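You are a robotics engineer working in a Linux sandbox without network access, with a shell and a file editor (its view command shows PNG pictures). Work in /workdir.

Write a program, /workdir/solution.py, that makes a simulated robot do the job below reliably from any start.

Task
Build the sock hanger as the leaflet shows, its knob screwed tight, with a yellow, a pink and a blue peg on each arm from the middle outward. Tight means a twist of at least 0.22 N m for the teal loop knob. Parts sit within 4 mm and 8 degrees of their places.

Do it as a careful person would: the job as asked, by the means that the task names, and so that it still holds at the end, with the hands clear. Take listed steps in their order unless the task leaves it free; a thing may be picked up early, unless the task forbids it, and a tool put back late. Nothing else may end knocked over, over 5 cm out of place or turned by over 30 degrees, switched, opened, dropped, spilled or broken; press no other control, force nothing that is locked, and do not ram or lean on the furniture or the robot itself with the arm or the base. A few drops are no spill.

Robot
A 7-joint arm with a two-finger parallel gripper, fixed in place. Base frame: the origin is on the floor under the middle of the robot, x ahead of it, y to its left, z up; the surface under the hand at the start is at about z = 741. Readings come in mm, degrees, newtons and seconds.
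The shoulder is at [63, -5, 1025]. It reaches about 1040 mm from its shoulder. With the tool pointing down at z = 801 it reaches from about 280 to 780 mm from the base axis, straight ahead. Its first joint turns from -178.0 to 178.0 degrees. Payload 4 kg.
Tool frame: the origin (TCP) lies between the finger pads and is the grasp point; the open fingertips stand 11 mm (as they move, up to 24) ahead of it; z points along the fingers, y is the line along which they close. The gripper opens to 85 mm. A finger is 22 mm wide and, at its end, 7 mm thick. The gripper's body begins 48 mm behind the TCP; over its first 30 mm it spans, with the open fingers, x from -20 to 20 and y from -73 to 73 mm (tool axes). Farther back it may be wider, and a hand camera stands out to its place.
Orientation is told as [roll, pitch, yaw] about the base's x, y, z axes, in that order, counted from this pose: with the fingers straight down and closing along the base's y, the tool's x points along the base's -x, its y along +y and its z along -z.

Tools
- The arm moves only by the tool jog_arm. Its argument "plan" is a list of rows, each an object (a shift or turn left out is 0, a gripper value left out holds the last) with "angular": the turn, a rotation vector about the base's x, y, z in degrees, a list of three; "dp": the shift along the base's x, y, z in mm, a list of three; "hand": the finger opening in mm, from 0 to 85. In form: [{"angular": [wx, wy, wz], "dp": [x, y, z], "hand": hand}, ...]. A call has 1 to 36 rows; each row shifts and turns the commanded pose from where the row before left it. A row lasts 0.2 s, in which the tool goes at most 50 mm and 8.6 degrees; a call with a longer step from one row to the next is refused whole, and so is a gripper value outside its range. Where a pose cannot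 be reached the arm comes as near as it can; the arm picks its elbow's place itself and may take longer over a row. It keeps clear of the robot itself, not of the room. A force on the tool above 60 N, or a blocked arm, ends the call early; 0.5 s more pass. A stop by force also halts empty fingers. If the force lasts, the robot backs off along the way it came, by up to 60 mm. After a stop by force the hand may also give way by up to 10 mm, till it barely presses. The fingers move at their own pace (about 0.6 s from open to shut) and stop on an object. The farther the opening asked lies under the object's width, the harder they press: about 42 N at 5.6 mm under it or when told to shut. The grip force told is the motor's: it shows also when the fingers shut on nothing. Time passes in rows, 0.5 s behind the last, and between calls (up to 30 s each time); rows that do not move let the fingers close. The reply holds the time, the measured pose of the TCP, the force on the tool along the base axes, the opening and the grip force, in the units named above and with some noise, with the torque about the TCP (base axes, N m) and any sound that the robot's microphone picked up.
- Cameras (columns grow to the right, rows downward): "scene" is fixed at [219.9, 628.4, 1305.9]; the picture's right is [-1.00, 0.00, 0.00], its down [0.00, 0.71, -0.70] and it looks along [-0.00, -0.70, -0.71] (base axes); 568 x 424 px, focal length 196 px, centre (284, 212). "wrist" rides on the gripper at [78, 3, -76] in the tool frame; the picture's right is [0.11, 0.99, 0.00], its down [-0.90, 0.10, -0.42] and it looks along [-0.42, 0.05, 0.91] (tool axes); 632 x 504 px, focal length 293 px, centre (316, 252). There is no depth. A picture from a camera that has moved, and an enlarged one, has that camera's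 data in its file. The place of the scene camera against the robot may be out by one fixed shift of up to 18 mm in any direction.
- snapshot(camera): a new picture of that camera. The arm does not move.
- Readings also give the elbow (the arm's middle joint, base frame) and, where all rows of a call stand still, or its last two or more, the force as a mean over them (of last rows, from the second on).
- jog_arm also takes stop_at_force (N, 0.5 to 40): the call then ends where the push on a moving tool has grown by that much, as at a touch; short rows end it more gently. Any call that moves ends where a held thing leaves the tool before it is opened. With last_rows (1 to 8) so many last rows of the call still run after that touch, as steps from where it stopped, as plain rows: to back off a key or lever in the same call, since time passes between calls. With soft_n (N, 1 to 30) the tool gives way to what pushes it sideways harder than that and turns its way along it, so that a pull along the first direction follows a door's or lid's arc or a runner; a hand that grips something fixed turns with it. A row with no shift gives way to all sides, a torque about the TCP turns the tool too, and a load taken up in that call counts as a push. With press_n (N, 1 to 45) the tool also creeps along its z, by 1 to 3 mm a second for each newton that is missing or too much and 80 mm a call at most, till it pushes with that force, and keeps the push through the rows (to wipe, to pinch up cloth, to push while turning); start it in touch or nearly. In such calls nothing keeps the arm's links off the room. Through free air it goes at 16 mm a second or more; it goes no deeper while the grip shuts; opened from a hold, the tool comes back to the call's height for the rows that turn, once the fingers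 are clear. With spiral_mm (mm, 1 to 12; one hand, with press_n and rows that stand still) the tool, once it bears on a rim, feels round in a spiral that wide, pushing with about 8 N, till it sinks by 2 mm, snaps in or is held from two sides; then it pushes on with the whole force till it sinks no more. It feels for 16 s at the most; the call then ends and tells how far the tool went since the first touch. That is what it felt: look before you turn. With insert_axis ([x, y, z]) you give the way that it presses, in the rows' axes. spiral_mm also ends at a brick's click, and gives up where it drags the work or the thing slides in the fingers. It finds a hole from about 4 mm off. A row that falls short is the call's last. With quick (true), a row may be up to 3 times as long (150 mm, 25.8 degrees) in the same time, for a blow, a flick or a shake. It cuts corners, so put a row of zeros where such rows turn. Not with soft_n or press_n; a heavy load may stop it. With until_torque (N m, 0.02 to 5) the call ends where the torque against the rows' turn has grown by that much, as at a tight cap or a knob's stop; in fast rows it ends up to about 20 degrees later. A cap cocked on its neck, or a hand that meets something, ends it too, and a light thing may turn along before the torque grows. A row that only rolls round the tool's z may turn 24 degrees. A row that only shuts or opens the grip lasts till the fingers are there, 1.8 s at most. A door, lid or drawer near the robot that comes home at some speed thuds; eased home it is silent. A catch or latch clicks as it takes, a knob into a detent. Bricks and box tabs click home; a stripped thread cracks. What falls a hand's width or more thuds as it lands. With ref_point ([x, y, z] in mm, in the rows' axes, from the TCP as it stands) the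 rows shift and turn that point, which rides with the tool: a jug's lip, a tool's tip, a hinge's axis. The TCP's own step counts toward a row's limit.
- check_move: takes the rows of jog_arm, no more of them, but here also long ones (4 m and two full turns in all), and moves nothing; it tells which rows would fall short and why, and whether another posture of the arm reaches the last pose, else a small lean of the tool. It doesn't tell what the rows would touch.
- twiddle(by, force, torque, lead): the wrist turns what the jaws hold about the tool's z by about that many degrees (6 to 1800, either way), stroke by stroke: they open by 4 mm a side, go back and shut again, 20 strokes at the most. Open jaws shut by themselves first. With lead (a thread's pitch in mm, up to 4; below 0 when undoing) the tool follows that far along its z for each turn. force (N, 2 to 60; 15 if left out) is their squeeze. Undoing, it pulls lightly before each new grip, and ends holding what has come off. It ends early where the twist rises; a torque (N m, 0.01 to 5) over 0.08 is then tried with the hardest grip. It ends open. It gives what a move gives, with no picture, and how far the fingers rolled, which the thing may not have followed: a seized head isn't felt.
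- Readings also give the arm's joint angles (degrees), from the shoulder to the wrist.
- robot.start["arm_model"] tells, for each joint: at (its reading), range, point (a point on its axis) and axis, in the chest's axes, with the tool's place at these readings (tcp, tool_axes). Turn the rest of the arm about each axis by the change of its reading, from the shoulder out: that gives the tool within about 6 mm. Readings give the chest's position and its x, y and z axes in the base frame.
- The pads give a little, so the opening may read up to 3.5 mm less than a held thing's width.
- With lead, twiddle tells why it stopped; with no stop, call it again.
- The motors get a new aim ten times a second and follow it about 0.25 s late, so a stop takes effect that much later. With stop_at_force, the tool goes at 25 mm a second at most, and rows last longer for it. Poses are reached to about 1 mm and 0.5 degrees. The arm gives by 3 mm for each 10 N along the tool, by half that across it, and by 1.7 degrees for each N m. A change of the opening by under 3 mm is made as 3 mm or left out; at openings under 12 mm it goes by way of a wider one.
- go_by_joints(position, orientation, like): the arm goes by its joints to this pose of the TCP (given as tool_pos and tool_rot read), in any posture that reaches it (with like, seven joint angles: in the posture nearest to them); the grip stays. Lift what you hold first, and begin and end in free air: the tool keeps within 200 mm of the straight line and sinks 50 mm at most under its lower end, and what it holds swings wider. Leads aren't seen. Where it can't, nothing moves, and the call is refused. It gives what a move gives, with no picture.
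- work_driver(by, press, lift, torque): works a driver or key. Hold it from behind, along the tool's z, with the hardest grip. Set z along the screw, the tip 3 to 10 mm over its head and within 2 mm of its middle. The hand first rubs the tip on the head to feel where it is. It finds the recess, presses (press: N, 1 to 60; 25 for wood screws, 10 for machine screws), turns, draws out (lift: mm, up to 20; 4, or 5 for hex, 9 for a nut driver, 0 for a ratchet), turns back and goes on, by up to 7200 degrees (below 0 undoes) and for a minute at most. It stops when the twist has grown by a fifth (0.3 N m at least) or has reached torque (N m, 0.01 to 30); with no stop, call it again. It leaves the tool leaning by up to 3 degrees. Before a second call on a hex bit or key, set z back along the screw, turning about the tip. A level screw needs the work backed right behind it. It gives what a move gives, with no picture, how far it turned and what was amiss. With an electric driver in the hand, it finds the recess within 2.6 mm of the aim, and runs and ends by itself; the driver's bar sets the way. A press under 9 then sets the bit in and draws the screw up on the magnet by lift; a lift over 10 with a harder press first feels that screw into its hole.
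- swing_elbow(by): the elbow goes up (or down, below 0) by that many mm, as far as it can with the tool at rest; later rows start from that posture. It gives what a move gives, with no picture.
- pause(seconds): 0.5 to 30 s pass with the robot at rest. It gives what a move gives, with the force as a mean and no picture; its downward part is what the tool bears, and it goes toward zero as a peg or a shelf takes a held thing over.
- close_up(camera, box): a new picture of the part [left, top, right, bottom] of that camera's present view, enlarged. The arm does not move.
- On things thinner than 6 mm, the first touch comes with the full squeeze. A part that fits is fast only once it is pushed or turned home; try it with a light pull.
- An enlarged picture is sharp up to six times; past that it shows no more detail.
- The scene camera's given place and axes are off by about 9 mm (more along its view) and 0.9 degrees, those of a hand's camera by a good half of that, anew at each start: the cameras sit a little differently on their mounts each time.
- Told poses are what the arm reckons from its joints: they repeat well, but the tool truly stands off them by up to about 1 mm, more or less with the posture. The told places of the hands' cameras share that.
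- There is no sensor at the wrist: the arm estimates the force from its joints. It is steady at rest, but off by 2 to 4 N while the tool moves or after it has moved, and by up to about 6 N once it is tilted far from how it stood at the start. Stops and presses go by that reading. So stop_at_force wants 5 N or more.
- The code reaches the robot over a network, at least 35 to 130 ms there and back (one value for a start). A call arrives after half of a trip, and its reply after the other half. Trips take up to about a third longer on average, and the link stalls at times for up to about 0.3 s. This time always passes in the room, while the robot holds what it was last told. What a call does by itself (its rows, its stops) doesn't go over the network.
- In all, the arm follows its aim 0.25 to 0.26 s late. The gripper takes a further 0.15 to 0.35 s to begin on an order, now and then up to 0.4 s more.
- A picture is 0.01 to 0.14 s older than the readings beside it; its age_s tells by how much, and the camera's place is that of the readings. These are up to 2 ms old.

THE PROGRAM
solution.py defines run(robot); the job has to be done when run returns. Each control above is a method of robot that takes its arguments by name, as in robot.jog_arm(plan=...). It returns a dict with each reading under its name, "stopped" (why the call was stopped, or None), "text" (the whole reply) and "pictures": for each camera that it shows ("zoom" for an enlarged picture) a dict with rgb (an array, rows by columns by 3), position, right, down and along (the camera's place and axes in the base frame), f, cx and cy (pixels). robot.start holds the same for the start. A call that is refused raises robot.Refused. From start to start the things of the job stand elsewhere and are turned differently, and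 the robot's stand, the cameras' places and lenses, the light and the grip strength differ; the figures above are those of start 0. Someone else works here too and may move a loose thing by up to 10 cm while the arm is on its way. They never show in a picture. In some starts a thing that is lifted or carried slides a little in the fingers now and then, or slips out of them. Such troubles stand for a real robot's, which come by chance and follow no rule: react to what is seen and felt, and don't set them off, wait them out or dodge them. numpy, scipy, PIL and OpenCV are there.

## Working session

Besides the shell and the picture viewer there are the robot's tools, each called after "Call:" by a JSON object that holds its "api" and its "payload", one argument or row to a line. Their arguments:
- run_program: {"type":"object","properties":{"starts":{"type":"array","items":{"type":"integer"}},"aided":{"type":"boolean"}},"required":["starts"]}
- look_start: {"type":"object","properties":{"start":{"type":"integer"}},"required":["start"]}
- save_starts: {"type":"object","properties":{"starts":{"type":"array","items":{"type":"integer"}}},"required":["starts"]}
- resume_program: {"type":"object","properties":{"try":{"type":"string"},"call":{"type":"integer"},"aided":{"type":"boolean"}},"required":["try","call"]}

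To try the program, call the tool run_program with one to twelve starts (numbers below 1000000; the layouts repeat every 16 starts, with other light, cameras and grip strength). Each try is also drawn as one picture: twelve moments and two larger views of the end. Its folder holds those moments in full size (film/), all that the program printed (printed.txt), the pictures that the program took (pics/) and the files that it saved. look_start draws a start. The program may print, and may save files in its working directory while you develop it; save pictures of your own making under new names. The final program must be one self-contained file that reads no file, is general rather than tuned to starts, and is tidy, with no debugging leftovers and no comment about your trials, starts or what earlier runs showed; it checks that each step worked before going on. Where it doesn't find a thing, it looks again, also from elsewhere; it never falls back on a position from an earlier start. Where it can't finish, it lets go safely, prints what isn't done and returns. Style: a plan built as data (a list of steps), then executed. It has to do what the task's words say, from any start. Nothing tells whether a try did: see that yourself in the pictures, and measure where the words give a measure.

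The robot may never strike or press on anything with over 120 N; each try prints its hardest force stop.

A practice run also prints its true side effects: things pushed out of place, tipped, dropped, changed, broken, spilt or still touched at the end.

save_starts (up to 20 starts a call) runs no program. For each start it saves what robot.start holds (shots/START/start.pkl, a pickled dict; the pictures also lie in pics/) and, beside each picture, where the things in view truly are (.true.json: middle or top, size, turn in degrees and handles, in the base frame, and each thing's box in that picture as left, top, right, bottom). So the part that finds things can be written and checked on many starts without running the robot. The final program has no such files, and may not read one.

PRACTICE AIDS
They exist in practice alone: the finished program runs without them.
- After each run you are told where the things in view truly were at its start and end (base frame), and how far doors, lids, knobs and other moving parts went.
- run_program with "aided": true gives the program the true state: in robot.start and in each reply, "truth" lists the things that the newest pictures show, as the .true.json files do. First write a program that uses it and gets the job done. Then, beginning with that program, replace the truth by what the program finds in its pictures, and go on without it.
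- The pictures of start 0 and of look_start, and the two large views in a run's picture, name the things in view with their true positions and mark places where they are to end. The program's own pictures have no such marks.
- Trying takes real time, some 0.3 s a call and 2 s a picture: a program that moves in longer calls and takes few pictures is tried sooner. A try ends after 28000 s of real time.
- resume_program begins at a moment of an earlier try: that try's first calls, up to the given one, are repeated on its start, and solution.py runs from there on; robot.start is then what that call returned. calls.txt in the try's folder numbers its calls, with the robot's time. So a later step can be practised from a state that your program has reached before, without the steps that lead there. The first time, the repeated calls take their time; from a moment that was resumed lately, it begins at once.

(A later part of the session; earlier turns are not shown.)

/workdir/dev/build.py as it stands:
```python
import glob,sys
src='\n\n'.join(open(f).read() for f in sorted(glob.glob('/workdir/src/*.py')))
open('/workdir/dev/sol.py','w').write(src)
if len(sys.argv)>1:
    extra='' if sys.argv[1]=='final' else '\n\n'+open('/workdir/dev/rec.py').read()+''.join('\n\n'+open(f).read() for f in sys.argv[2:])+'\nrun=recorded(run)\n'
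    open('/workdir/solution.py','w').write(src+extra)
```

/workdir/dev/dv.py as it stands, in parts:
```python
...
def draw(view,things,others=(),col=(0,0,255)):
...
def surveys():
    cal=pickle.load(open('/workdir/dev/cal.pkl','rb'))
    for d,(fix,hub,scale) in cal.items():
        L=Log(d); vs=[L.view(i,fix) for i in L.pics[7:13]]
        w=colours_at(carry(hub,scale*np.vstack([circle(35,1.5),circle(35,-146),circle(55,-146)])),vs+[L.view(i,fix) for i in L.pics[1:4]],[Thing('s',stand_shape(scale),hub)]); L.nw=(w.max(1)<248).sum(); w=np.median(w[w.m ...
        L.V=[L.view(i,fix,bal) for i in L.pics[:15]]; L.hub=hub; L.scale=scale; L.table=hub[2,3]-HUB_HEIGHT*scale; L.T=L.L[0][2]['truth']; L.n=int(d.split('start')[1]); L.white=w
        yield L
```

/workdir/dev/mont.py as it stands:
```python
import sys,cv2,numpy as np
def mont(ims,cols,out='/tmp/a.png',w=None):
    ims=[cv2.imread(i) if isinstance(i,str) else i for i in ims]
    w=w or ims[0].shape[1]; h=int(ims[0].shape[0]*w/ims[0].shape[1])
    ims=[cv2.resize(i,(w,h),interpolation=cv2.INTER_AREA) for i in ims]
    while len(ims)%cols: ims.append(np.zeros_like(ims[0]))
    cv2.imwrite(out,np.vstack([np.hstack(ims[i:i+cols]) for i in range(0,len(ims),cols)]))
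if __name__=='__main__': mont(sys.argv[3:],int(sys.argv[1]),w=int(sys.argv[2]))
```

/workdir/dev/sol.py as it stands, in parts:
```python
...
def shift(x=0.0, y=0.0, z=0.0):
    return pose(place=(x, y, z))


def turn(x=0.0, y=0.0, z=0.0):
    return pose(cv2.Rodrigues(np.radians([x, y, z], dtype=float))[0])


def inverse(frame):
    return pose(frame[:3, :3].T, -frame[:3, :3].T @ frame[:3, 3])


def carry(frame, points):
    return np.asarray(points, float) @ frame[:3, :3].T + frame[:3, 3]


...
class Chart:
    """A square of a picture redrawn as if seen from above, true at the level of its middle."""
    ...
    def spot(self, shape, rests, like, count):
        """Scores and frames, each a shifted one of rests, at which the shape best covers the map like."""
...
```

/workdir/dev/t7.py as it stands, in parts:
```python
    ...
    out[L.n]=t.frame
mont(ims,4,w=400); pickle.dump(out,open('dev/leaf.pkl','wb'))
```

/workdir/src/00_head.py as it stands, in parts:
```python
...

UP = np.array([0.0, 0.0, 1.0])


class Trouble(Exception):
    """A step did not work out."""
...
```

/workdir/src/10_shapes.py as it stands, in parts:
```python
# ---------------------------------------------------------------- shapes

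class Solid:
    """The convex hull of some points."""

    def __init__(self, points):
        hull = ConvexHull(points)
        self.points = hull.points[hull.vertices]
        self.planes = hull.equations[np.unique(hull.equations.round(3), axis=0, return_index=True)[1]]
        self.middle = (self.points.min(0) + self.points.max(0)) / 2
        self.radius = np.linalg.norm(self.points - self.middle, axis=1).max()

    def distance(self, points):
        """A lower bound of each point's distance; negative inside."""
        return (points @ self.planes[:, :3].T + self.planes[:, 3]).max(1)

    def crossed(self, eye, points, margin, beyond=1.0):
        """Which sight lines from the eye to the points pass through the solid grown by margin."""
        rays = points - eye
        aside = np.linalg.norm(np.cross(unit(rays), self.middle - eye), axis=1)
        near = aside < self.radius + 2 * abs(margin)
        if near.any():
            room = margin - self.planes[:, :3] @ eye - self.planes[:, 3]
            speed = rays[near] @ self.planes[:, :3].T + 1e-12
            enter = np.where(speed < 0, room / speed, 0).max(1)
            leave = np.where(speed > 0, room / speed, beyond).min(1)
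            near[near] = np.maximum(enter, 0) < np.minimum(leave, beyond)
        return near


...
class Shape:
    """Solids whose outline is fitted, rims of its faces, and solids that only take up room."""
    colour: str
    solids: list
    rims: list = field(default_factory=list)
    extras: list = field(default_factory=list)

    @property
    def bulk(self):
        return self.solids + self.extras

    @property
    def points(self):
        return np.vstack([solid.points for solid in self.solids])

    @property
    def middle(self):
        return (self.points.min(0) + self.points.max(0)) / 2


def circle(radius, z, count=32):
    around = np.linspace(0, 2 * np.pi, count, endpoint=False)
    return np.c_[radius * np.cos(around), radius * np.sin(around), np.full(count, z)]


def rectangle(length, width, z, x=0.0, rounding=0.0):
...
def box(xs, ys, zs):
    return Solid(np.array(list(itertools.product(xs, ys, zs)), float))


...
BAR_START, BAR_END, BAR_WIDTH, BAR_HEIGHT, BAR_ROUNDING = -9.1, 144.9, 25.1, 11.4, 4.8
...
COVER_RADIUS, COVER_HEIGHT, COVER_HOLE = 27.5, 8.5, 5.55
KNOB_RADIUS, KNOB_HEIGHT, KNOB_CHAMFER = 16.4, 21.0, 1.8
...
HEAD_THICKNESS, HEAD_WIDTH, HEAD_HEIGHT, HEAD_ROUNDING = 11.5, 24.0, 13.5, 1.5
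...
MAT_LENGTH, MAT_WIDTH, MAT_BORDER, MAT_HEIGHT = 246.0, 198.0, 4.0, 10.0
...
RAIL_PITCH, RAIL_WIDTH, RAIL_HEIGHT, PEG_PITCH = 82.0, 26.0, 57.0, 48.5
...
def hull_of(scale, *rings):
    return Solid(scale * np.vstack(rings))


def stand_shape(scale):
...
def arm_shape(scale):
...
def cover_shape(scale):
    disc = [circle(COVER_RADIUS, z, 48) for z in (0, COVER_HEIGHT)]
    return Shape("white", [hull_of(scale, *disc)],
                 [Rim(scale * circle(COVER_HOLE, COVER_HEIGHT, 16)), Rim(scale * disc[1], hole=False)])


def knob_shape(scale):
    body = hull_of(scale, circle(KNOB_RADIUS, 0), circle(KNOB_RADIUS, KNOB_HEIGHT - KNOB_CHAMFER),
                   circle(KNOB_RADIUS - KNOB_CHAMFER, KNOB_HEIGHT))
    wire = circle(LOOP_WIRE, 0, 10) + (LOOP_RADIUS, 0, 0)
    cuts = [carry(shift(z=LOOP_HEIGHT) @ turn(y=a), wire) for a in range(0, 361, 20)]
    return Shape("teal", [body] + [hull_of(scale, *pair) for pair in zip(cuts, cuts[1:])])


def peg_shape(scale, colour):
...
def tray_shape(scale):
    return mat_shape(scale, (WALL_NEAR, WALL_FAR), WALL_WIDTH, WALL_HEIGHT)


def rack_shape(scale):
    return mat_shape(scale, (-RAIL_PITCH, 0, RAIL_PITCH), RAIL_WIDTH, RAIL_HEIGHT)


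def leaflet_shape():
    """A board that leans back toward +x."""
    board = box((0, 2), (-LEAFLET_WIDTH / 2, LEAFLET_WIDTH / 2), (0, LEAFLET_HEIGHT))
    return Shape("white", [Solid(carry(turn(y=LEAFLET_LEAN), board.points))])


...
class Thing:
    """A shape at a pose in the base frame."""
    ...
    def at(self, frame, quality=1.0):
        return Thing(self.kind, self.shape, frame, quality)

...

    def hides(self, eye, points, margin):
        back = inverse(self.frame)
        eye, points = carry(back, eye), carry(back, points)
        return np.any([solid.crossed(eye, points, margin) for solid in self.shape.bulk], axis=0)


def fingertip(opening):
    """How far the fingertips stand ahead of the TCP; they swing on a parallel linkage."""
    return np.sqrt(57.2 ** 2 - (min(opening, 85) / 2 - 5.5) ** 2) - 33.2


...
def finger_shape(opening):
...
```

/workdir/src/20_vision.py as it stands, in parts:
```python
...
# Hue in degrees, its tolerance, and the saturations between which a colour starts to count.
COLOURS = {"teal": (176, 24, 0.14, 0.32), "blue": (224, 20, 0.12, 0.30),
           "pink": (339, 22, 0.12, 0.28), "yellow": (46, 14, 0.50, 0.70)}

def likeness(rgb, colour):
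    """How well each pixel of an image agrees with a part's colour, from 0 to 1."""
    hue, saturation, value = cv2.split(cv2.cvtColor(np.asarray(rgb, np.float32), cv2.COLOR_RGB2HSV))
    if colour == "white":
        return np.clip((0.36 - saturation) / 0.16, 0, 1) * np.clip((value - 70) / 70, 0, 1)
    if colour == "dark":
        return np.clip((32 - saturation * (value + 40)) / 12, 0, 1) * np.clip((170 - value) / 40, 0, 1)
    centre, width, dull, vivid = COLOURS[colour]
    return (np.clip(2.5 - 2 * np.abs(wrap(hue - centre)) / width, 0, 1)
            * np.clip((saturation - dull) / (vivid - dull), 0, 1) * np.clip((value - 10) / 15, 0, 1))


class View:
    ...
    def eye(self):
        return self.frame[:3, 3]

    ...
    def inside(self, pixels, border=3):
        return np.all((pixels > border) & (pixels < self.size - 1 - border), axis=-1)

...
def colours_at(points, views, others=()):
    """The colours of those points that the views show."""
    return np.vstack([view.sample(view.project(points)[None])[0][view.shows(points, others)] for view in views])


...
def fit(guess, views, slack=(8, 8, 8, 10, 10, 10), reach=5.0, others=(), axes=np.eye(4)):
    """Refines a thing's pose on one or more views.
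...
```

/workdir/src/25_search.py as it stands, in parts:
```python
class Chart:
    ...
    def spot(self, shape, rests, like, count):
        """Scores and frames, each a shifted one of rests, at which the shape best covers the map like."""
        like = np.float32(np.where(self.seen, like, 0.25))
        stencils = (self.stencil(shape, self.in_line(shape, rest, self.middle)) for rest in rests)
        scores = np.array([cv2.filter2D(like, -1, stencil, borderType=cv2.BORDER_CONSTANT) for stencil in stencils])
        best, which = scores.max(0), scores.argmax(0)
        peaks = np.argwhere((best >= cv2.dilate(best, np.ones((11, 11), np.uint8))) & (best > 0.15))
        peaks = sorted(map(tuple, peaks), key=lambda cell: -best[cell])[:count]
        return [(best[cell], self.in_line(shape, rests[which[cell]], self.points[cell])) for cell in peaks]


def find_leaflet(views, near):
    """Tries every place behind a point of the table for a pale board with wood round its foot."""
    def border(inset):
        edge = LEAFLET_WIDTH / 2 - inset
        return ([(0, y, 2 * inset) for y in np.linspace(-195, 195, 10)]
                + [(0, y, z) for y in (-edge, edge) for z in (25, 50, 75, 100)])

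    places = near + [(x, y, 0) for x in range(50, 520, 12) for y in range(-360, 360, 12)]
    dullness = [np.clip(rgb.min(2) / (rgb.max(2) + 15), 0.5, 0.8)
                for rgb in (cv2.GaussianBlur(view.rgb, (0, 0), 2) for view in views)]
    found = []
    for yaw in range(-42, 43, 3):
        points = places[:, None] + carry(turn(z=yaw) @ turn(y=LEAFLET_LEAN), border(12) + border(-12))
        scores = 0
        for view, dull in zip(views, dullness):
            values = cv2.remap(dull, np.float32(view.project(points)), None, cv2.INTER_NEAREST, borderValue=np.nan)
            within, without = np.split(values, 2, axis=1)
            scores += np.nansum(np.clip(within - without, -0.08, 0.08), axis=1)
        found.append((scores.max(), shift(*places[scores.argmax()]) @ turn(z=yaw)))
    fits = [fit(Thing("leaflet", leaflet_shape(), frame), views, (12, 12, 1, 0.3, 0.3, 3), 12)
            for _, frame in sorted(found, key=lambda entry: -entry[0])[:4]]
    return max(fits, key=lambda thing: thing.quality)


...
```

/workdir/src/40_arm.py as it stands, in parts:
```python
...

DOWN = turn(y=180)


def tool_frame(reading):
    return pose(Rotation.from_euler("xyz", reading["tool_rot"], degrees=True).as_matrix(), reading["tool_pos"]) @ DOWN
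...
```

```bash
cd /workdir && python3 - <<'E'
s=open('src/10_shapes.py').read()
a=s.index('class Solid'); b=s.index('    def distance(self, points):')
s=s[:a]+'''class Solid:
    """The convex hull of some points."""

    def __init__(self, points):
        self.hull = hull = ConvexHull(points)
        self.points = hull.points[hull.vertices]
        self.planes = hull.equations[np.unique(hull.equations.round(3), axis=0, return_index=True)[1]]
        self.middle = (self.points.min(0) + self.points.max(0)) / 2
        self.radius = np.linalg.norm(self.points - self.middle, axis=1).max()

    def creases(self):
        """The two ends of every edge."""
        hull = self.hull
        for face, corner in np.argwhere(hull.neighbors > np.arange(len(hull.neighbors))[:, None]):
            if hull.equations[face, :3] @ hull.equations[hull.neighbors[face, corner], :3] < 0.999:
                yield hull.points[np.delete(hull.simplices[face], corner)]

'''+s[b:]
a=s.index('    @property\n    def points(self):\n        return np.vstack'); b=s.index('def circle')
s=s[:a]+'''    @functools.cached_property
    def points(self):
        return np.vstack([solid.points for solid in self.solids])

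    @functools.cached_property
    def middle(self):
        return (self.points.min(0) + self.points.max(0)) / 2

    @functools.cached_property
    def wire(self):
        """Points along all edges."""
        return thinned(np.vstack([solid.points for solid in self.bulk]
                                 + [np.linspace(a, b, int(np.linalg.norm(b - a) / 4) + 2)
                                    for solid in self.bulk for a, b in solid.creases()]), 4)

    @functools.cached_property
    def core(self):
        """Points well inside."""
        return thinned(np.vstack([0.25 * solid.middle + 0.75 * np.linspace(a, b, 9)
                                  for solid in self.solids for a, b in solid.creases()]), 4)

    @functools.cached_property
    def bounds(self):
        return self.wire.min(0), self.wire.max(0)

    def distance(self, points):
        """How near the nearest of the points comes, up to ROOMY; negative inside."""
        low, high = self.bounds
        points = points[np.all((points > low - ROOMY) & (points < high + ROOMY), axis=1)]
        return min([ROOMY] + [solid.distance(points).min() for solid in self.bulk if len(points)])


def thinned(points, spacing):
    return points[np.unique((points / spacing).round(), axis=0, return_index=True)[1]]


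'''+s[b:]
s=s.replace('''# ---------------------------------------------------------------- shapes
''','''# ---------------------------------------------------------------- shapes

ROOMY = 25.0

''')
a=s.index('    def distance(self, points):\n        local'); b=s.index('    def hides')
s=s[:a]+'''    def clearance(self, other):
        relative = inverse(self.frame) @ other.frame
        corners = carry(relative, list(itertools.product(*zip(*other.shape.bounds))))
        low, high = self.shape.bounds
        if max(*(low - corners.max(0)), *(corners.min(0) - high)) > ROOMY:
            return ROOMY
        return min(self.shape.distance(carry(relative, other.shape.wire)),
                   other.shape.distance(carry(inverse(relative), self.shape.wire)))

'''+s[b:]
open('src/10_shapes.py','w').write(s)
s=open('src/20_vision.py').read()
s+='''

def fill(thing, views, others=()):
    """The share of the thing's visible inside that has its colour."""
    colours = colours_at(carry(thing.frame, thing.shape.core), views, others)
    return likeness(colours[None], thing.shape.colour).mean() if len(colours) > 3 else 0.0
'''
open('src/20_vision.py','w').write(s)
E
cat > dev/t8.py <<'E'
from dv import *
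import time
ims=[];out={}
RESTS={"arm": (5,[(turn(), 30), (turn(y=12), 10), (turn(x=90), 18), (turn(x=-90), 18), (turn(x=180), 22)]),
 "cover": (180,[(turn(), 21), (turn(), 8)]),
 "knob": (15,[(turn(), 28)] + [(turn(y=90)@turn(z=roll), 22) for roll in (0,60,120)])}
for L in surveys():
    stand=Thing('stand',stand_shape(L.scale),L.hub); known=[stand]; views=L.V[6:4:-1]
    mid=np.mean([t['centre'] for t in L.T[1:7]],0)
    for kind,mk,cnt in (('arm',arm_shape,5),('cover',cover_shape,2),('knob',knob_shape,2)):
        sh=mk(L.scale); t0=time.time(); c=[]; step,ways=RESTS[kind]
        for v in views[:1]:
            ch=Chart(v,[*mid[:2],L.table+20],240,2,known); like=likeness(ch.rgb,sh.colour)
            for (R,h),first in itertools.product(ways,(0,180)):
                c+=ch.spot(sh,[shift(z=L.table+h)@turn(z=a)@R@shift(*-sh.middle) for a in range(first,first+180,step)],like,cnt)
        c.sort(key=lambda a:-a[0]); t1=time.time(); fits=[]
        for s,F in c:
            g=Thing(kind,sh,F)
            if s<.3 or sum(np.linalg.norm(g.middle-t.middle)<25 for _,t in fits)>=4: continue
            t=fit(g,views,(6,6,10,8,8,8),5,known); t.fill=fill(t,views,known); fits.append((s,t))
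        fits.sort(key=lambda a:-a[1].quality*a[1].fill); acc=[]; rej=[]
        for s,t in fits: (acc if all(t.clearance(o)>-3 for _,o in acc) else rej).append((s,t))
        f=lambda l:' '.join('%.2f/%.2f/%.2f'%(s,t.quality,t.fill) for s,t in l)
        print(L.n,kind,f(acc),'|',f(rej[:4]),'| %.1f %.1f'%(t1-t0,time.time()-t1))
        good=[t for s,t in acc[:cnt-1]]; known+=good
        print('      err',[np.min([np.linalg.norm(t.middle-x['centre']) for x in L.T if kind in x['name']]).round(1).item() for t in good])
    ims.append(draw(views[0],known[1:])); out[L.n]=[(t.kind,t.frame) for t in known[1:]]
mont(ims,4,w=480); pickle.dump(out,open('dev/parts.pkl','wb'))
E
python3 dev/t8.py
```

```text
0 arm 0.62/0.95/0.93 0.59/0.94/0.91 0.63/0.98/0.86 0.67/0.87/0.91 0.54/0.74/0.92 0.55/0.74/0.83 0.58/0.52/0.93 | 0.57/0.73/0.95 0.52/0.74/0.90 0.54/0.59/0.92 0.51/0.53/0.90 | 1.0 0.9
      err [2.7, 1.9, 1.7, 1.9]
0 cover 0.74/0.96/1.00 0.74/0.96/1.00 0.68/0.96/1.00 0.68/0.96/1.00 0.32/0.15/0.99 0.32/0.14/1.00 0.31/0.09/1.00 0.31/0.08/1.00 |  | 0.1 0.2
      err [2.1]
0 knob 0.86/0.86/0.95 | 0.86/0.86/0.94 0.74/0.38/0.78 0.75/0.31/0.74 | 0.5 0.2
      err [1.6]
1 arm 0.69/1.00/0.95 0.60/0.97/0.93 0.53/0.97/0.93 0.56/0.95/0.94 0.62/0.97/0.92 0.58/0.91/0.92 0.56/0.87/0.92 | 0.53/0.68/0.99 0.43/0.80/0.83 0.52/0.66/0.93 0.51/0.62/0.96 | 1.1 1.0
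      err [1.2, 1.7, 1.7, 0.9]
1 cover 0.80/0.99/1.00 0.73/0.99/1.00 0.73/0.98/1.00 0.80/0.98/1.00 |  | 0.1 0.1
      err [2.4]
1 knob 0.83/0.78/0.98 0.57/0.34/0.98 0.63/0.24/0.85 | 0.75/0.54/1.00 0.69/0.56/0.91 0.75/0.45/1.00 0.63/0.22/0.86 | 0.5 0.5
      err [2.4]
2 arm 0.62/1.00/0.94 0.65/0.98/0.92 0.56/0.97/0.91 0.58/0.98/0.88 0.62/0.87/0.92 0.52/0.89/0.88 0.54/0.80/0.85 0.52/0.63/0.98 0.51/0.54/0.92 0.52/0.58/0.84 0.50/0.41/0.83 | 0.69/0.78/0.86 0.52/0.69/0.81 0.50/0.56/0.85 0.57/0.56/0.84 | 1.0 1.0
      err [2.2, 2.2, 2.3, 2.2]
2 cover 0.73/0.98/1.00 0.76/0.97/1.00 0.73/0.97/1.00 0.76/0.97/1.00 |  | 0.1 0.1
      err [1.5]
2 knob 0.82/0.73/0.94 | 0.82/0.71/0.92 0.74/0.26/0.80 0.75/0.26/0.72 | 0.5 0.2
      err [2.4]
3 arm 0.67/1.00/0.94 0.63/0.99/0.93 0.57/0.97/0.92 0.57/0.86/0.96 0.55/0.82/0.90 0.56/0.79/0.86 0.50/0.72/0.90 0.47/0.26/0.64 | 0.59/0.57/0.95 0.55/0.56/0.93 0.51/0.58/0.87 0.54/0.50/0.92 | 1.0 0.9
      err [1.3, 1.5, 1.2, 1.2]
3 cover 0.63/0.98/1.00 0.68/0.98/1.00 0.68/0.97/1.00 0.63/0.97/1.00 |  | 0.1 0.1
      err [0.8]
3 knob 0.85/0.91/0.97 | 0.60/0.60/0.78 0.84/0.54/0.86 0.84/0.51/0.88 0.68/0.34/0.77 | 0.5 0.3
      err [0.8]
4 arm 0.58/0.97/0.92 0.55/0.97/0.92 0.63/0.96/0.90 0.60/0.90/0.93 0.72/0.89/0.90 0.51/0.81/0.94 0.59/0.74/0.84 0.53/0.51/0.94 | 0.50/0.70/0.93 0.49/0.64/0.97 0.48/0.66/0.93 0.59/0.59/0.99 | 1.0 1.1
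      err [1.7, 1.7, 1.8, 1.4]
4 cover 0.48/0.95/1.00 0.48/0.94/1.00 0.53/0.94/1.00 0.53/0.93/1.00 0.38/0.11/1.00 0.36/0.11/1.00 0.38/0.09/1.00 0.36/0.09/1.00 |  | 0.1 0.2
      err [1.5]
4 knob 0.86/0.77/0.93 0.60/0.35/0.99 0.57/0.24/0.95 | 0.86/0.75/0.94 0.74/0.40/0.77 0.73/0.36/0.76 0.69/0.22/0.82 | 0.5 0.6
      err [1.6]
5 arm 0.62/0.97/0.91 0.56/0.94/0.92 0.62/0.87/0.93 0.50/0.82/0.91 0.53/0.81/0.91 0.53/0.67/0.91 0.52/0.39/0.92 0.46/0.34/0.87 | 0.60/0.74/0.99 0.52/0.65/0.99 0.55/0.63/0.91 0.58/0.57/0.99 | 1.0 1.1
      err [1.8, 21.1, 1.6, 2.7]
5 cover 0.72/0.98/1.00 0.67/0.98/1.00 0.72/0.97/1.00 0.67/0.97/1.00 |  | 0.1 0.1
      err [0.6]
5 knob 0.80/0.78/0.98 0.58/0.39/0.93 0.51/0.36/0.87 | 0.70/0.62/0.86 0.68/0.45/0.80 0.58/0.38/0.93 0.59/0.32/0.89 | 0.5 0.6
      err [0.4]
6 arm 0.55/0.97/0.96 0.59/1.00/0.93 0.57/0.93/0.98 0.85/0.76/0.98 0.51/0.79/0.92 0.77/0.69/0.75 0.74/0.63/0.77 0.45/0.30/0.87 | 0.52/0.64/0.96 0.49/0.64/0.72 0.48/0.63/0.72 0.54/0.49/0.91 | 1.1 1.2
      err [1.6, 3.3, 2.2, 1.9]
6 cover 0.81/0.96/1.00 0.83/0.95/1.00 0.81/0.95/1.00 0.83/0.95/1.00 |  | 0.1 0.1
      err [1.7]
6 knob 0.82/0.84/0.99 | 0.70/0.57/0.91 0.78/0.45/0.93 0.78/0.42/0.92 | 0.5 0.2
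      err [3.4]
7 arm 0.56/0.97/0.96 0.59/0.97/0.92 0.61/0.97/0.92 0.54/0.88/0.94 0.52/0.88/0.91 0.51/0.88/0.91 0.46/0.81/0.92 | 0.53/0.56/0.94 0.47/0.52/1.00 0.46/0.49/0.91 0.48/0.63/0.70 | 1.0 1.0
      err [1.9, 1.9, 1.7, 1.8]
7 cover 0.75/0.97/1.00 0.67/0.97/1.00 0.67/0.96/1.00 0.75/0.96/1.00 0.38/0.14/1.00 0.38/0.13/1.00 0.39/0.12/0.00 0.39/0.19/0.00 |  | 0.1 0.2
      err [1.7]
7 knob 0.78/0.84/0.99 | 0.73/0.74/0.93 0.75/0.38/0.84 0.75/0.34/0.86 | 0.5 0.2
      err [4.2]
9 arm 0.65/0.99/0.93 0.57/0.96/0.94 0.60/0.96/0.94 0.58/0.97/0.91 0.56/0.94/0.93 0.52/0.93/0.91 0.53/0.90/0.92 0.53/0.82/0.94 0.55/0.84/0.91 0.52/0.83/0.88 | 0.59/0.70/0.92 0.47/0.66/0.95 0.55/0.61/0.94 0.67/0.50/0.90 | 1.1 1.0
      err [3.3, 2.8, 2.6, 2.4]
9 cover 0.63/0.98/1.00 0.63/0.97/1.00 0.69/0.97/1.00 0.69/0.96/1.00 |  | 0.1 0.1
      err [2.8]
9 knob 0.85/0.88/0.97 0.62/0.30/0.79 | 0.85/0.86/0.95 0.75/0.43/0.76 0.74/0.41/0.77 0.63/0.28/0.62 | 0.5 0.5
      err [3.0]
11 arm 0.65/0.97/0.87 0.61/0.90/0.92 0.62/0.88/0.91 0.56/0.80/0.86 0.53/0.73/0.88 0.52/0.73/0.88 0.46/0.39/0.88 0.45/0.19/0.69 | 0.51/0.50/0.90 0.54/0.50/0.85 0.49/0.64/0.63 0.51/0.45/0.90 | 1.1 1.3
      err [0.6, 0.4, 0.9, 1.4]
11 cover 0.61/0.98/1.00 0.60/0.98/1.00 0.61/0.98/1.00 0.60/0.98/1.00 |  | 0.1 0.1
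      err [2.6]
11 knob 0.82/0.89/0.98 0.60/0.44/0.86 0.57/0.20/0.89 | 0.73/0.77/0.83 0.69/0.62/0.79 0.79/0.52/0.93 0.79/0.52/0.93 | 0.5 0.5
      err [1.2]
12 arm 0.62/0.97/0.90 0.58/0.97/0.90 0.63/0.96/0.90 0.68/0.99/0.81 0.53/0.84/0.67 | 0.48/0.59/0.88 0.57/0.64/0.79 0.59/0.53/0.94 0.51/0.52/0.87 | 1.0 1.0
      err [1.9, 1.7, 1.8, 2.1]
12 cover 0.41/1.00/1.00 0.44/0.99/1.00 0.44/0.99/1.00 0.41/0.99/1.00 0.37/0.16/1.00 0.35/0.15/1.00 0.37/0.15/1.00 0.35/0.14/0.00 |  | 0.1 0.2
      err [2.4]
12 knob 0.63/0.55/0.75 | 0.61/0.47/0.79 0.59/0.48/0.75 0.59/0.46/0.71 | 0.5 0.3
      err [2.2]
14 arm 0.62/0.96/0.91 0.53/0.96/0.91 0.60/0.97/0.88 0.58/0.77/0.97 0.61/0.72/0.96 0.60/0.75/0.90 0.47/0.83/0.79 0.51/0.47/0.74 | 0.57/0.76/0.96 0.62/0.78/0.91 0.52/0.80/0.85 0.52/0.75/0.88 | 1.1 1.0
      err [2.0, 2.1, 2.4, 10.4]
14 cover 0.69/0.97/1.00 0.71/0.96/1.00 0.69/0.96/1.00 0.71/0.96/1.00 |  | 0.1 0.1
      err [1.6]
14 knob 0.89/0.88/0.94 0.58/0.38/0.87 0.61/0.39/0.80 | 0.89/0.86/0.93 0.76/0.42/0.81 0.58/0.37/0.87 0.61/0.37/0.82 | 0.5 0.7
      err [1.0]
```

View /tmp/a.png

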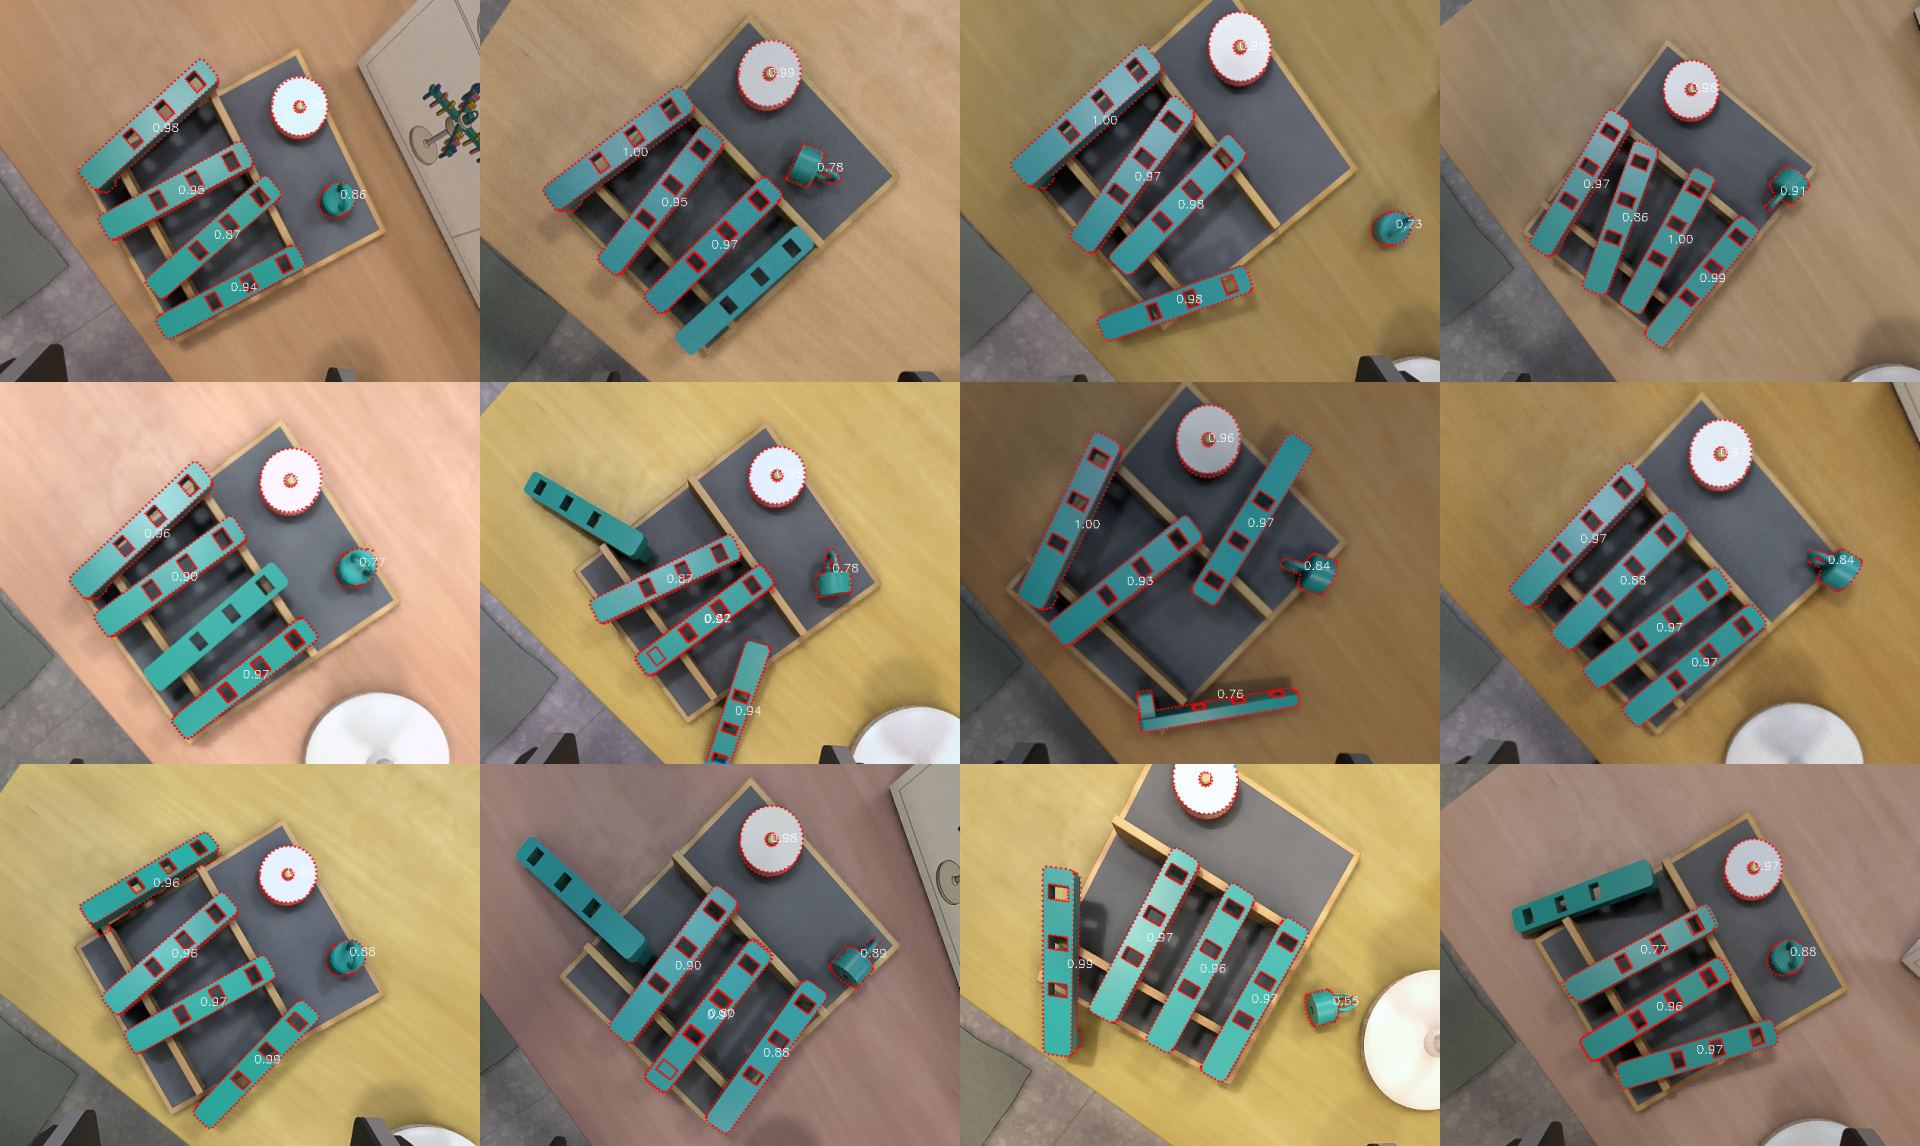

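```bash
cd /workdir && python3 - <<'E'
s=open('src/10_shapes.py').read()
s=s.replace('''    def hides(self, eye, points, margin):''','''    def hides(self, eye, points, margin, beyond=1.0):''').replace("solid.crossed(eye, points, margin) for solid in self.shape.bulk","solid.crossed(eye, points, margin, beyond) for solid in self.shape.bulk")
s+='''

@functools.cache
def hand_shape(opening):
    """The fingers and, with room to spare, the gripper's body, the wrist and the cameras."""
    body = [box((-23, 23), (-48, 48), (-80, -46)), hull_of(1, circle(52, -72, 12), circle(58, -365, 12)),
            box((-68, -30), (-24, 24), (-120, -64)), box((56, 110), (-26, 26), (-118, -60)),
            box((40, 88), (-54, 54), (-176, -119))]
    return Shape("black", finger_shape(opening).solids, extras=body)
'''
open('src/10_shapes.py','w').write(s)
s=open('src/20_vision.py').read()
a=s.index('COLOURS = '); b=s.index('def likeness')
s=s[:a]+'COLOURS = {"teal": (176, 24, 0.14, 0.32), "blue": (223, 20, 0.12, 0.30), "pink": (336, 24, 0.10, 0.24)}\n\n\n'+s[b:]
s=s.replace('''    centre, width, dull, vivid''','''    if colour == "yellow":
        return np.clip((saturation * hue - 22) / 6, 0, 1) * (np.abs(hue - 50) < 14)
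    centre, width, dull, vivid''')
open('src/20_vision.py','w').write(s)
E
cat > src/15_kinds.py <<'E'
# ---------------------------------------------------------------- the kit

PEGS = ("yellow peg", "pink peg", "blue peg")


@dataclass(eq=False)
class Grip:
    """The tool's frame in a part's frame."""
    frame: np.ndarray
    width: float
    cost: float
    cant: float


def grips(floor, width, tilts, cost=0.0, cants=(0,)):
    """Grips from above that close along the y of the frame floor and reach down to its origin.

    A tilt is a lean about the closing line, a cant a lean across it.
    """
    found = []
    for tilt, cant, flip in itertools.product(tilts, cants, (0, 180)):
        corner = 11 * np.sin(np.radians(tilt))
        frame = (floor @ turn(x=cant) @ shift(corner, 0, abs(corner)) @ turn(y=-tilt) @ turn(z=flip) @ DOWN
                 @ shift(z=-fingertip(width)))
        found.append(Grip(frame, width, cost + (tilt / 45) ** 2 + abs(cant) / 10, cant))
    return found


@dataclass
class Kind:
    """A sort of thing.

    Each rest is a way it may lie, with the height of its middle over the table; twins are
    poses that look much the same, and spins the turns about its z that change nothing.
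    """
    shape: Shape
    rests: list
    yaw_step: int
    twins: list = field(default_factory=list)
    spins: tuple = (0,)
    grips: list = field(default_factory=list)


def kinds_of(scale):
    both_ways, all_round = (0, -12, 12, -24, 24, -35, 35, -45, 45), tuple(range(0, 360, 15))
    bar = shift(scale * (BAR_START + BAR_END) / 2, 0, scale * BAR_HEIGHT / 2)
    arm_grips, cover_grips, knob_grips = [], [], []
    for x in (32, 45, 60, 80, 105):
        cost = abs(x - 45) / 60
        arm_grips += grips(shift(x, 0, -3), scale * BAR_WIDTH, both_ways, cost, (0, -10, 10, -18, 18))
        for side in (-90, 90):
            edgewise = shift(x, 0, scale * BAR_HEIGHT / 2) @ turn(x=side) @ shift(z=-6)
            arm_grips += grips(edgewise, scale * BAR_HEIGHT, both_ways, cost + 1)
    for spin in all_round:
        cover_grips += grips(turn(z=spin) @ shift(z=-2), 2 * scale * COVER_RADIUS, (0, 12, 24, 35, 45, 52))
        knob_grips += grips(turn(z=spin) @ shift(z=4), 2 * scale * KNOB_RADIUS, (0, 12, 24, 35, 45, 55))
    peg_grips = (grips(turn(z=90) @ shift(z=2.5), scale * HEAD_THICKNESS, both_ways)
                 + grips(shift(z=2.5), scale * HEAD_WIDTH, both_ways, 1.0))

    kinds = {
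        "tray": Kind(tray_shape(scale), [(turn(), MAT_HEIGHT)], 4, [turn(z=180)]),
        "rack": Kind(rack_shape(scale), [(turn(), MAT_HEIGHT)], 4),
        "arm": Kind(arm_shape(scale),
                    [(turn(), 30), (turn(y=12), 10), (turn(x=90), 18), (turn(x=-90), 18), (turn(x=180), 22)], 5,
                    [bar @ turn(*axis) @ inverse(bar) for axis in 180 * np.eye(3)], (0,), arm_grips),
        "cover": Kind(cover_shape(scale), [(turn(), 21), (turn(), 8)], 360, [], all_round, cover_grips),
        "knob": Kind(knob_shape(scale), [(turn(), 28)] + [(turn(y=90) @ turn(z=a), 22) for a in (0, 60, 120)], 15,
                     [turn(z=a) for a in (36, 72, 108, 144)], all_round, knob_grips)}
    for name in PEGS:
        kinds[name] = Kind(peg_shape(scale, name.split()[0]), [(turn(y=90), 10)], 10, [turn(z=90)], (0, 180), peg_grips)
    return kinds
E
cat > src/30_scene.py <<'E'
# ---------------------------------------------------------------- what is where

HANGING = (4, 4, 0.02, 0.02, 0.02, 10)


class Scene:
    """The table's height, the fixtures, the loose parts and the parts built in so far."""

    def __init__(self):
        self.table = ROUGH_TABLE
        self.scale = 1.0
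        self.kinds = {}
        self.fixtures = {}
        self.loose = []
        self.built = {}

    def things(self, *but):
        return [thing for thing in (*self.fixtures.values(), *self.loose, *self.built.values()) if thing not in but]

    def clearance(self, moving, *but):
        return min([carry(moving.frame, moving.shape.wire)[:, 2].min() - self.table, ROOMY]
                   + [thing.clearance(moving) for thing in self.things(*but)])

    def spots(self, name, views, middle, half):
        """Guesses at things of a kind near a point, the likeliest first."""
        kind, spots = self.kinds[name], []
        for view in views:
            chart = Chart(view, (*middle[:2], self.table + 20), half, half / 120, self.things())
            like = likeness(chart.rgb, kind.shape.colour)
            for lie, height in kind.rests:
                rests = [shift(z=self.table + height) @ turn(z=yaw) @ lie @ shift(*-kind.shape.middle)
                         for yaw in range(0, 360, kind.yaw_step)]
                spots += chart.spot(kind.shape, rests, like, 5)
        return [Thing(name, kind.shape, frame, score) for score, frame in sorted(spots, key=lambda spot: -spot[0])]

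    def find(self, name, views, middle, half, slack=(6, 6, 10, 8, 8, 8)):
        """The things of a kind, not known so far, that the views show near a point; the surest first."""
        def settled(guess):
            thing = fit(fit(guess, views, slack, 5, others), views, slack, 3, others)
            return thing.at(thing.frame, thing.quality * min(1, 1.15 * fill(thing, views, others)))

        def covers(front, thing):
            core = carry(thing.frame, thing.shape.core)
            return np.mean([front.hides(view.eye, core, 2, beyond=9) for view in views]) > 0.45

        others, tried, found = self.things(), [], []
        for guess in self.spots(name, views, middle, half):
            if sum(covers(thing, guess) * (1 + 2 * (thing.quality > 0.75)) for thing in tried) < 4:
                tried.append(settled(guess))
        for thing in sorted(tried, key=lambda thing: -thing.quality):
            if thing.quality > 0.3 and not any(covers(better, thing) for better in found):
                twins = [settled(thing.at(thing.frame @ twin)) for twin in self.kinds[name].twins]
                found.append(best([thing] + twins))
        return sorted(found, key=lambda thing: -thing.quality)

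    def pegs_on(self, rack, views):
        """The pegs that hang in the rack."""
        pegs, others = [], self.things(*self.loose) + [rack]
        for rail, place in itertools.product((-1, 0, 1), (-1.5, -0.5, 0.5, 1.5)):
            frame = rack.frame @ shift(*self.scale * np.array([rail * RAIL_PITCH, place * PEG_PITCH, RAIL_HEIGHT]))
            colours = colours_at(carry(frame, rectangle(3, 12, HEAD_HEIGHT - 2)), views, others)
            for name in PEGS:
                shape = self.kinds[name].shape
                if len(colours) and likeness(colours[None], shape.colour).mean() > 0.45:
                    pegs.append(Thing(name, shape, frame))
        return pegs
E
python3 - <<'E'
s=open('/workdir/src/00_head.py').read()
s=s.replace('''UP = np.array([0.0, 0.0, 1.0])
''','''UP = np.array([0.0, 0.0, 1.0])
DOWN = np.diag([-1.0, 1.0, -1.0, 1.0])
ROUGH_TABLE = 741.0
''')
open('/workdir/src/00_head.py','w').write(s)
s=open('/workdir/src/40_arm.py').read()
s=s.replace('DOWN = turn(y=180)\n\n\n','')
open('/workdir/src/40_arm.py','w').write(s)
s=open('/workdir/src/10_shapes.py').read()
s=s.replace('''def fingertip(''','''def best(things):
    return max(things, key=lambda thing: thing.quality)


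def fingertip(''')
open('/workdir/src/10_shapes.py','w').write(s)
s=open('/workdir/src/25_search.py').read()
s=s.replace("(best > 0.15)","(best > 0.25)").replace("best, which","top, which").replace("(best >= cv2.dilate(best, np.ones((11, 11), np.uint8))) & (best","(top >= cv2.dilate(top, np.ones((11, 11), np.uint8))) & (top").replace("best[cell]","top[cell]")
s=s.replace('''    fits = [fit(Thing("leaflet", leaflet_shape(), frame), views, (12, 12, 1, 0.3, 0.3, 3), 12)
            for _, frame in sorted(found, key=lambda entry: -entry[0])[:4]]
    return max(fits, key=lambda thing: thing.quality)''','''    return best(fit(Thing("leaflet", leaflet_shape(), frame), views, (12, 12, 1, 0.3, 0.3, 3), 12)
                for _, frame in sorted(found, key=lambda entry: -entry[0])[:4])''')
open('/workdir/src/25_search.py','w').write(s)
E
cat > dev/t8.py <<'E'
from dv import *
import time
ims=[];out={}
leaf=pickle.load(open('dev/leaf.pkl','rb'))
for L in surveys():
    S=Scene(); S.table=L.table; S.scale=L.scale; S.kinds=kinds_of(L.scale); S.fixtures={'stand':Thing('stand',stand_shape(L.scale),L.hub),'leaflet':Thing('leaflet',leaflet_shape(),leaf[L.n])}
    views=L.V[6:4:-1]; mid=np.mean([t['centre'] for t in L.T[1:7]],0); txt=[]
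    for kind,cnt in (('arm',4),('cover',1),('knob',1),('tray',1)):
        t0=time.time(); f=S.find(kind,views,mid,240,*([(8,8,1,.2,.2,4)] if kind=='tray' else [])); S.loose+=f[:cnt]
        txt.append('%s %s %s %.1fs'%(kind,' '.join('%.2f'%t.quality for t in f),np.max([np.min([np.linalg.norm(t.middle-x['centre']) for x in L.T if kind in x['name']]+[99]) for t in f[:cnt]]+[0]).round(1),time.time()-t0))
    print(L.n,' | '.join(txt))
    ims.append(draw(views[0],S.loose)); out[L.n]=[(t.kind,t.frame) for t in S.loose]
    t0=time.time(); c=[(len(S.pegs_on(g,[v])),g) for v in L.V[1:4] for g in S.find('rack',[v],v.eye,420,(8,8,1,.2,.2,4))]
    c.sort(key=lambda a:-a[0]); r=fit(c[0][1],L.V[14:12:-1],(8,8,2,.2,.2,4)); pg=S.pegs_on(r,L.V[13:15])
    print('    rack',[(n,round(float(g.quality),2)) for n,g in c],''.join(p.kind[0] for p in pg),round(time.time()-t0,1))
    out[L.n]+=[(t.kind,t.frame) for t in [r]+pg]
mont(ims,4,w=480); pickle.dump(out,open('dev/parts.pkl','wb'))
E
python3 dev/t8.py
```

```text
0 arm 0.98 0.95 0.94 0.87 2.7 3.8s | cover 0.96 0.47 2.1 0.5s | knob 0.95 2.1 1.7s | tray 0.44 99 2.3s
    rack [(0, 0.37), (0, 0.31)]  2.2
1 arm 1.00 0.97 0.97 0.95 1.9 3.8s | cover 0.98 2.9 0.3s | knob 0.80 3.0 1.9s | tray 0.51 99 2.2s
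    rack [(0, 0.66), (0, 0.55), (0, 0.71), (0, 0.5), (0, 0.64), (0, 0.4)]  2.2
2 arm 1.00 0.99 0.98 0.97 2.3 3.7s | cover 0.97 0.47 1.5 0.5s | knob 0.78 1.9 1.8s | tray 0.43 99 1.8s
    rack [(7, 0.32), (0, 0.68), (0, 0.34), (0, 0.81), (0, 0.35), (0, 0.33)] ypbbbyppyy 2.3
3 arm 1.00 0.98 0.97 0.85 0.35 1.5 3.9s | cover 0.98 0.8 0.3s | knob 0.91 0.7 1.8s | tray 0.54 99 1.9s
    rack [(0, 0.67), (0, 0.52), (0, 0.35), (0, 0.71), (0, 0.45), (0, 0.61), (0, 0.37)]  2.2
4 arm 0.97 0.96 0.89 0.89 1.8 3.7s | cover 0.94 1.7 0.9s | knob 0.91 1.8 1.7s | tray 0.45 99 1.8s
    rack [(0, 0.53), (0, 0.69), (0, 0.45)]  2.1
5 arm 0.99 0.97 0.87 0.43 10.4 3.5s | cover 0.97 0.6 0.4s | knob 0.78 0.36 0.5 3.3s | tray 0.47 99 2.1s
    rack [(10, 0.34), (0, 0.33)] byppybbpy 2.2
6 arm 1.00 0.97 0.93 0.76 3.3 3.7s | cover 0.95 1.3 0.3s | knob 0.84 3.3 1.8s | tray 0.39 99 1.8s
    rack [(0, 0.6)]  2.0
7 arm 0.97 0.97 0.97 0.88 1.9 3.7s | cover 0.96 1.9 0.7s | knob 0.85 4.2 1.9s | tray 0.43 99 2.2s
    rack [(0, 0.63), (0, 0.32), (0, 0.43)]  2.1
9 arm 0.99 0.97 0.96 0.96 3.3 3.6s | cover 0.98 2.5 0.3s | knob 0.98 2.2 2.5s | tray 0.39 99 1.9s
    rack [(0, 0.56), (0, 0.37), (0, 0.56), (0, 0.62)]  2.3
11 arm 0.97 0.90 0.88 0.53 10.2 3.9s | cover 0.98 2.7 0.3s | knob 0.87 0.45 0.32 1.3 3.8s | tray 0.52 99 2.1s
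    rack [(0, 0.74), (0, 0.52), (0, 0.44), (0, 0.34)]  2.1
12 arm 0.97 0.97 0.96 0.93 2.1 3.6s | cover 1.00 2.3 1.0s | knob 0.66 2.5 2.0s | tray 0.48 99 1.8sTraceback (most recent call last):
  File "/workdir/dev/t8.py", line 14, in <module>
    c.sort(key=lambda a:-a[0]); r=fit(c[0][1],L.V[14:12:-1],(8,8,2,.2,.2,4)); pg=S.pegs_on(r,L.V[13:15])
                                      ~^^^
IndexError: list index out of range
```

```bash
cd /workdir && python3 - <<'E'
s=open('/workdir/src/30_scene.py').read()
s=s.replace('''            for lie, height in kind.rests:
''','''            for (lie, height), first in itertools.product(kind.rests, (0, 180)):
''').replace("range(0, 360, kind.yaw_step)","range(first, first + 180, kind.yaw_step)").replace("(1 + 2 * (thing.quality > 0.75)) for thing in tried) < 4","(1 + 4 * (thing.quality > 0.75)) for thing in tried) < 8")
open('/workdir/src/30_scene.py','w').write(s)
s=open('/workdir/dev/t8.py').read()
s=s.replace("for g in S.find('rack',[v],v.eye,420,(8,8,1,.2,.2,4))]","for g in [fit(g,[v],(8,8,1,.2,.2,4),8) for g in S.spots('rack',[v],v.eye,420)]]").replace("for n,g in c]","for n,g in c[:8]]").replace("key=lambda a:-a[0]","key=lambda a:-a[0]-3*a[1].quality")
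open('/workdir/dev/t8.py','w').write(s)
E
sed -i 's/(turn(), 8)\], 360/(turn(), 8)], 180/' src/15_kinds.py; python3 dev/t8.py
```

```text
0 arm 0.98 0.95 0.94 0.87 2.7 4.3s | cover 0.96 0.47 2.1 0.8s | knob 0.92 1.7 1.8s | tray 0.44 99 3.2s
    rack [(9, 0.58), (9, 0.57), (6, 0.45), (6, 0.45), (2, 0.29), (2, 0.28), (1, 0.33), (0, 0.56)] yypybby 2.0
1 arm 1.00 0.97 0.97 0.95 1.9 4.6s | cover 0.98 2.9 0.3s | knob 0.80 3.0 2.3s | tray 0.51 99 3.4s
    rack [(7, 0.59), (7, 0.59), (4, 0.49), (4, 0.48), (0, 0.71), (0, 0.71), (0, 0.69), (0, 0.69)] ybyybbby 2.2
2 arm 1.00 0.99 0.98 0.97 2.3 3.6s | cover 0.98 0.47 1.5 0.9s | knob 0.81 1.8 1.8s | tray 0.47 99 3.0s
    rack [(10, 0.79), (10, 0.77), (7, 0.76), (7, 0.76), (5, 0.52), (5, 0.51), (0, 0.8), (0, 0.79)] yyppybbbpy 2.2
3 arm 1.00 0.98 0.97 0.85 0.35 1.5 4.8s | cover 0.98 0.8 0.3s | knob 0.91 0.7 2.2s | tray 0.54 99 2.9s
    rack [(9, 0.73), (9, 0.73), (7, 0.51), (7, 0.5), (6, 0.45), (6, 0.45), (6, 0.21), (6, 0.21)] yppybbppy 2.2
4 arm 0.97 0.96 0.89 0.89 1.8 4.6s | cover 0.94 1.7 1.7s | knob 0.91 1.8 2.1s | tray 0.45 99 2.8s
    rack [(8, 0.81), (8, 0.8), (6, 0.23), (6, 0.22), (2, 0.15), (2, 0.14), (0, 0.69), (0, 0.68)] yppbbbyppyb 2.2
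5 arm 0.99 0.97 0.87 0.47 6.1 5.0s | cover 0.97 0.6 0.5s | knob 0.78 0.41 0.5 7.5s | tray 0.48 99 3.2s
    rack [(10, 0.79), (10, 0.79), (7, 0.53), (6, 0.53), (3, 0.22), (3, 0.21), (3, 0.21), (3, 0.2)] byppybbpy 2.3
6 arm 1.00 0.97 0.93 0.76 3.3 4.4s | cover 0.95 1.3 0.3s | knob 0.84 3.3 2.0s | tray 0.39 99 2.9s
    rack [(4, 0.5), (4, 0.5), (2, 0.24), (2, 0.22), (0, 0.59), (0, 0.59), (0, 0.47), (0, 0.46)] bbyppyb 2.1
7 arm 0.97 0.97 0.97 0.88 1.9 5.2s | cover 0.97 2.0 1.3s | knob 0.85 4.2 2.0s | tray 0.43 99 3.1s
    rack [(11, 0.72), (11, 0.71), (8, 0.61), (8, 0.61), (8, 0.4), (8, 0.4), (5, 0.51), (5, 0.5)] yppbbbppb 2.0
9 arm 0.99 0.97 0.96 0.96 3.3 3.8s | cover 0.98 2.5 0.3s | knob 0.99 0.37 1.9 3.6s | tray 0.39 99 2.9s
    rack [(12, 0.66), (12, 0.66), (8, 0.53), (8, 0.53), (7, 0.51), (7, 0.51), (8, 0.15), (8, 0.15)] ybyppybbbppy 2.1
11 arm 0.97 0.90 0.88 0.54 10.3 4.9s | cover 0.98 2.7 0.3s | knob 0.87 0.45 0.32 1.3 6.3s | tray 0.52 99 3.0s
    rack [(8, 0.48), (8, 0.47), (3, 0.17), (3, 0.16), (0, 0.73), (0, 0.73), (0, 0.58), (0, 0.58)] yppbbbyp 2.2
12 arm 0.97 0.97 0.96 0.93 2.1 4.9s | cover 0.99 2.4 2.0s | knob 0.53 18.3 3.1s | tray 0.48 99 2.8s
    rack [(8, 0.67), (8, 0.67), (6, 0.36), (6, 0.35), (5, 0.45), (5, 0.45), (3, 0.17), (3, 0.16)] ybpy 2.0
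14 arm 0.97 0.96 0.92 0.79 2.4 4.2s | cover 0.97 0.38 1.5 0.8s | knob 0.89 1.7 4.0s | tray 0.44 99 3.9s
    rack [(12, 0.78), (12, 0.78), (8, 0.21), (8, 0.21), (6, 0.83), (6, 0.82), (0, 0.78), (2, 0.1)] ypybby 2.3
```

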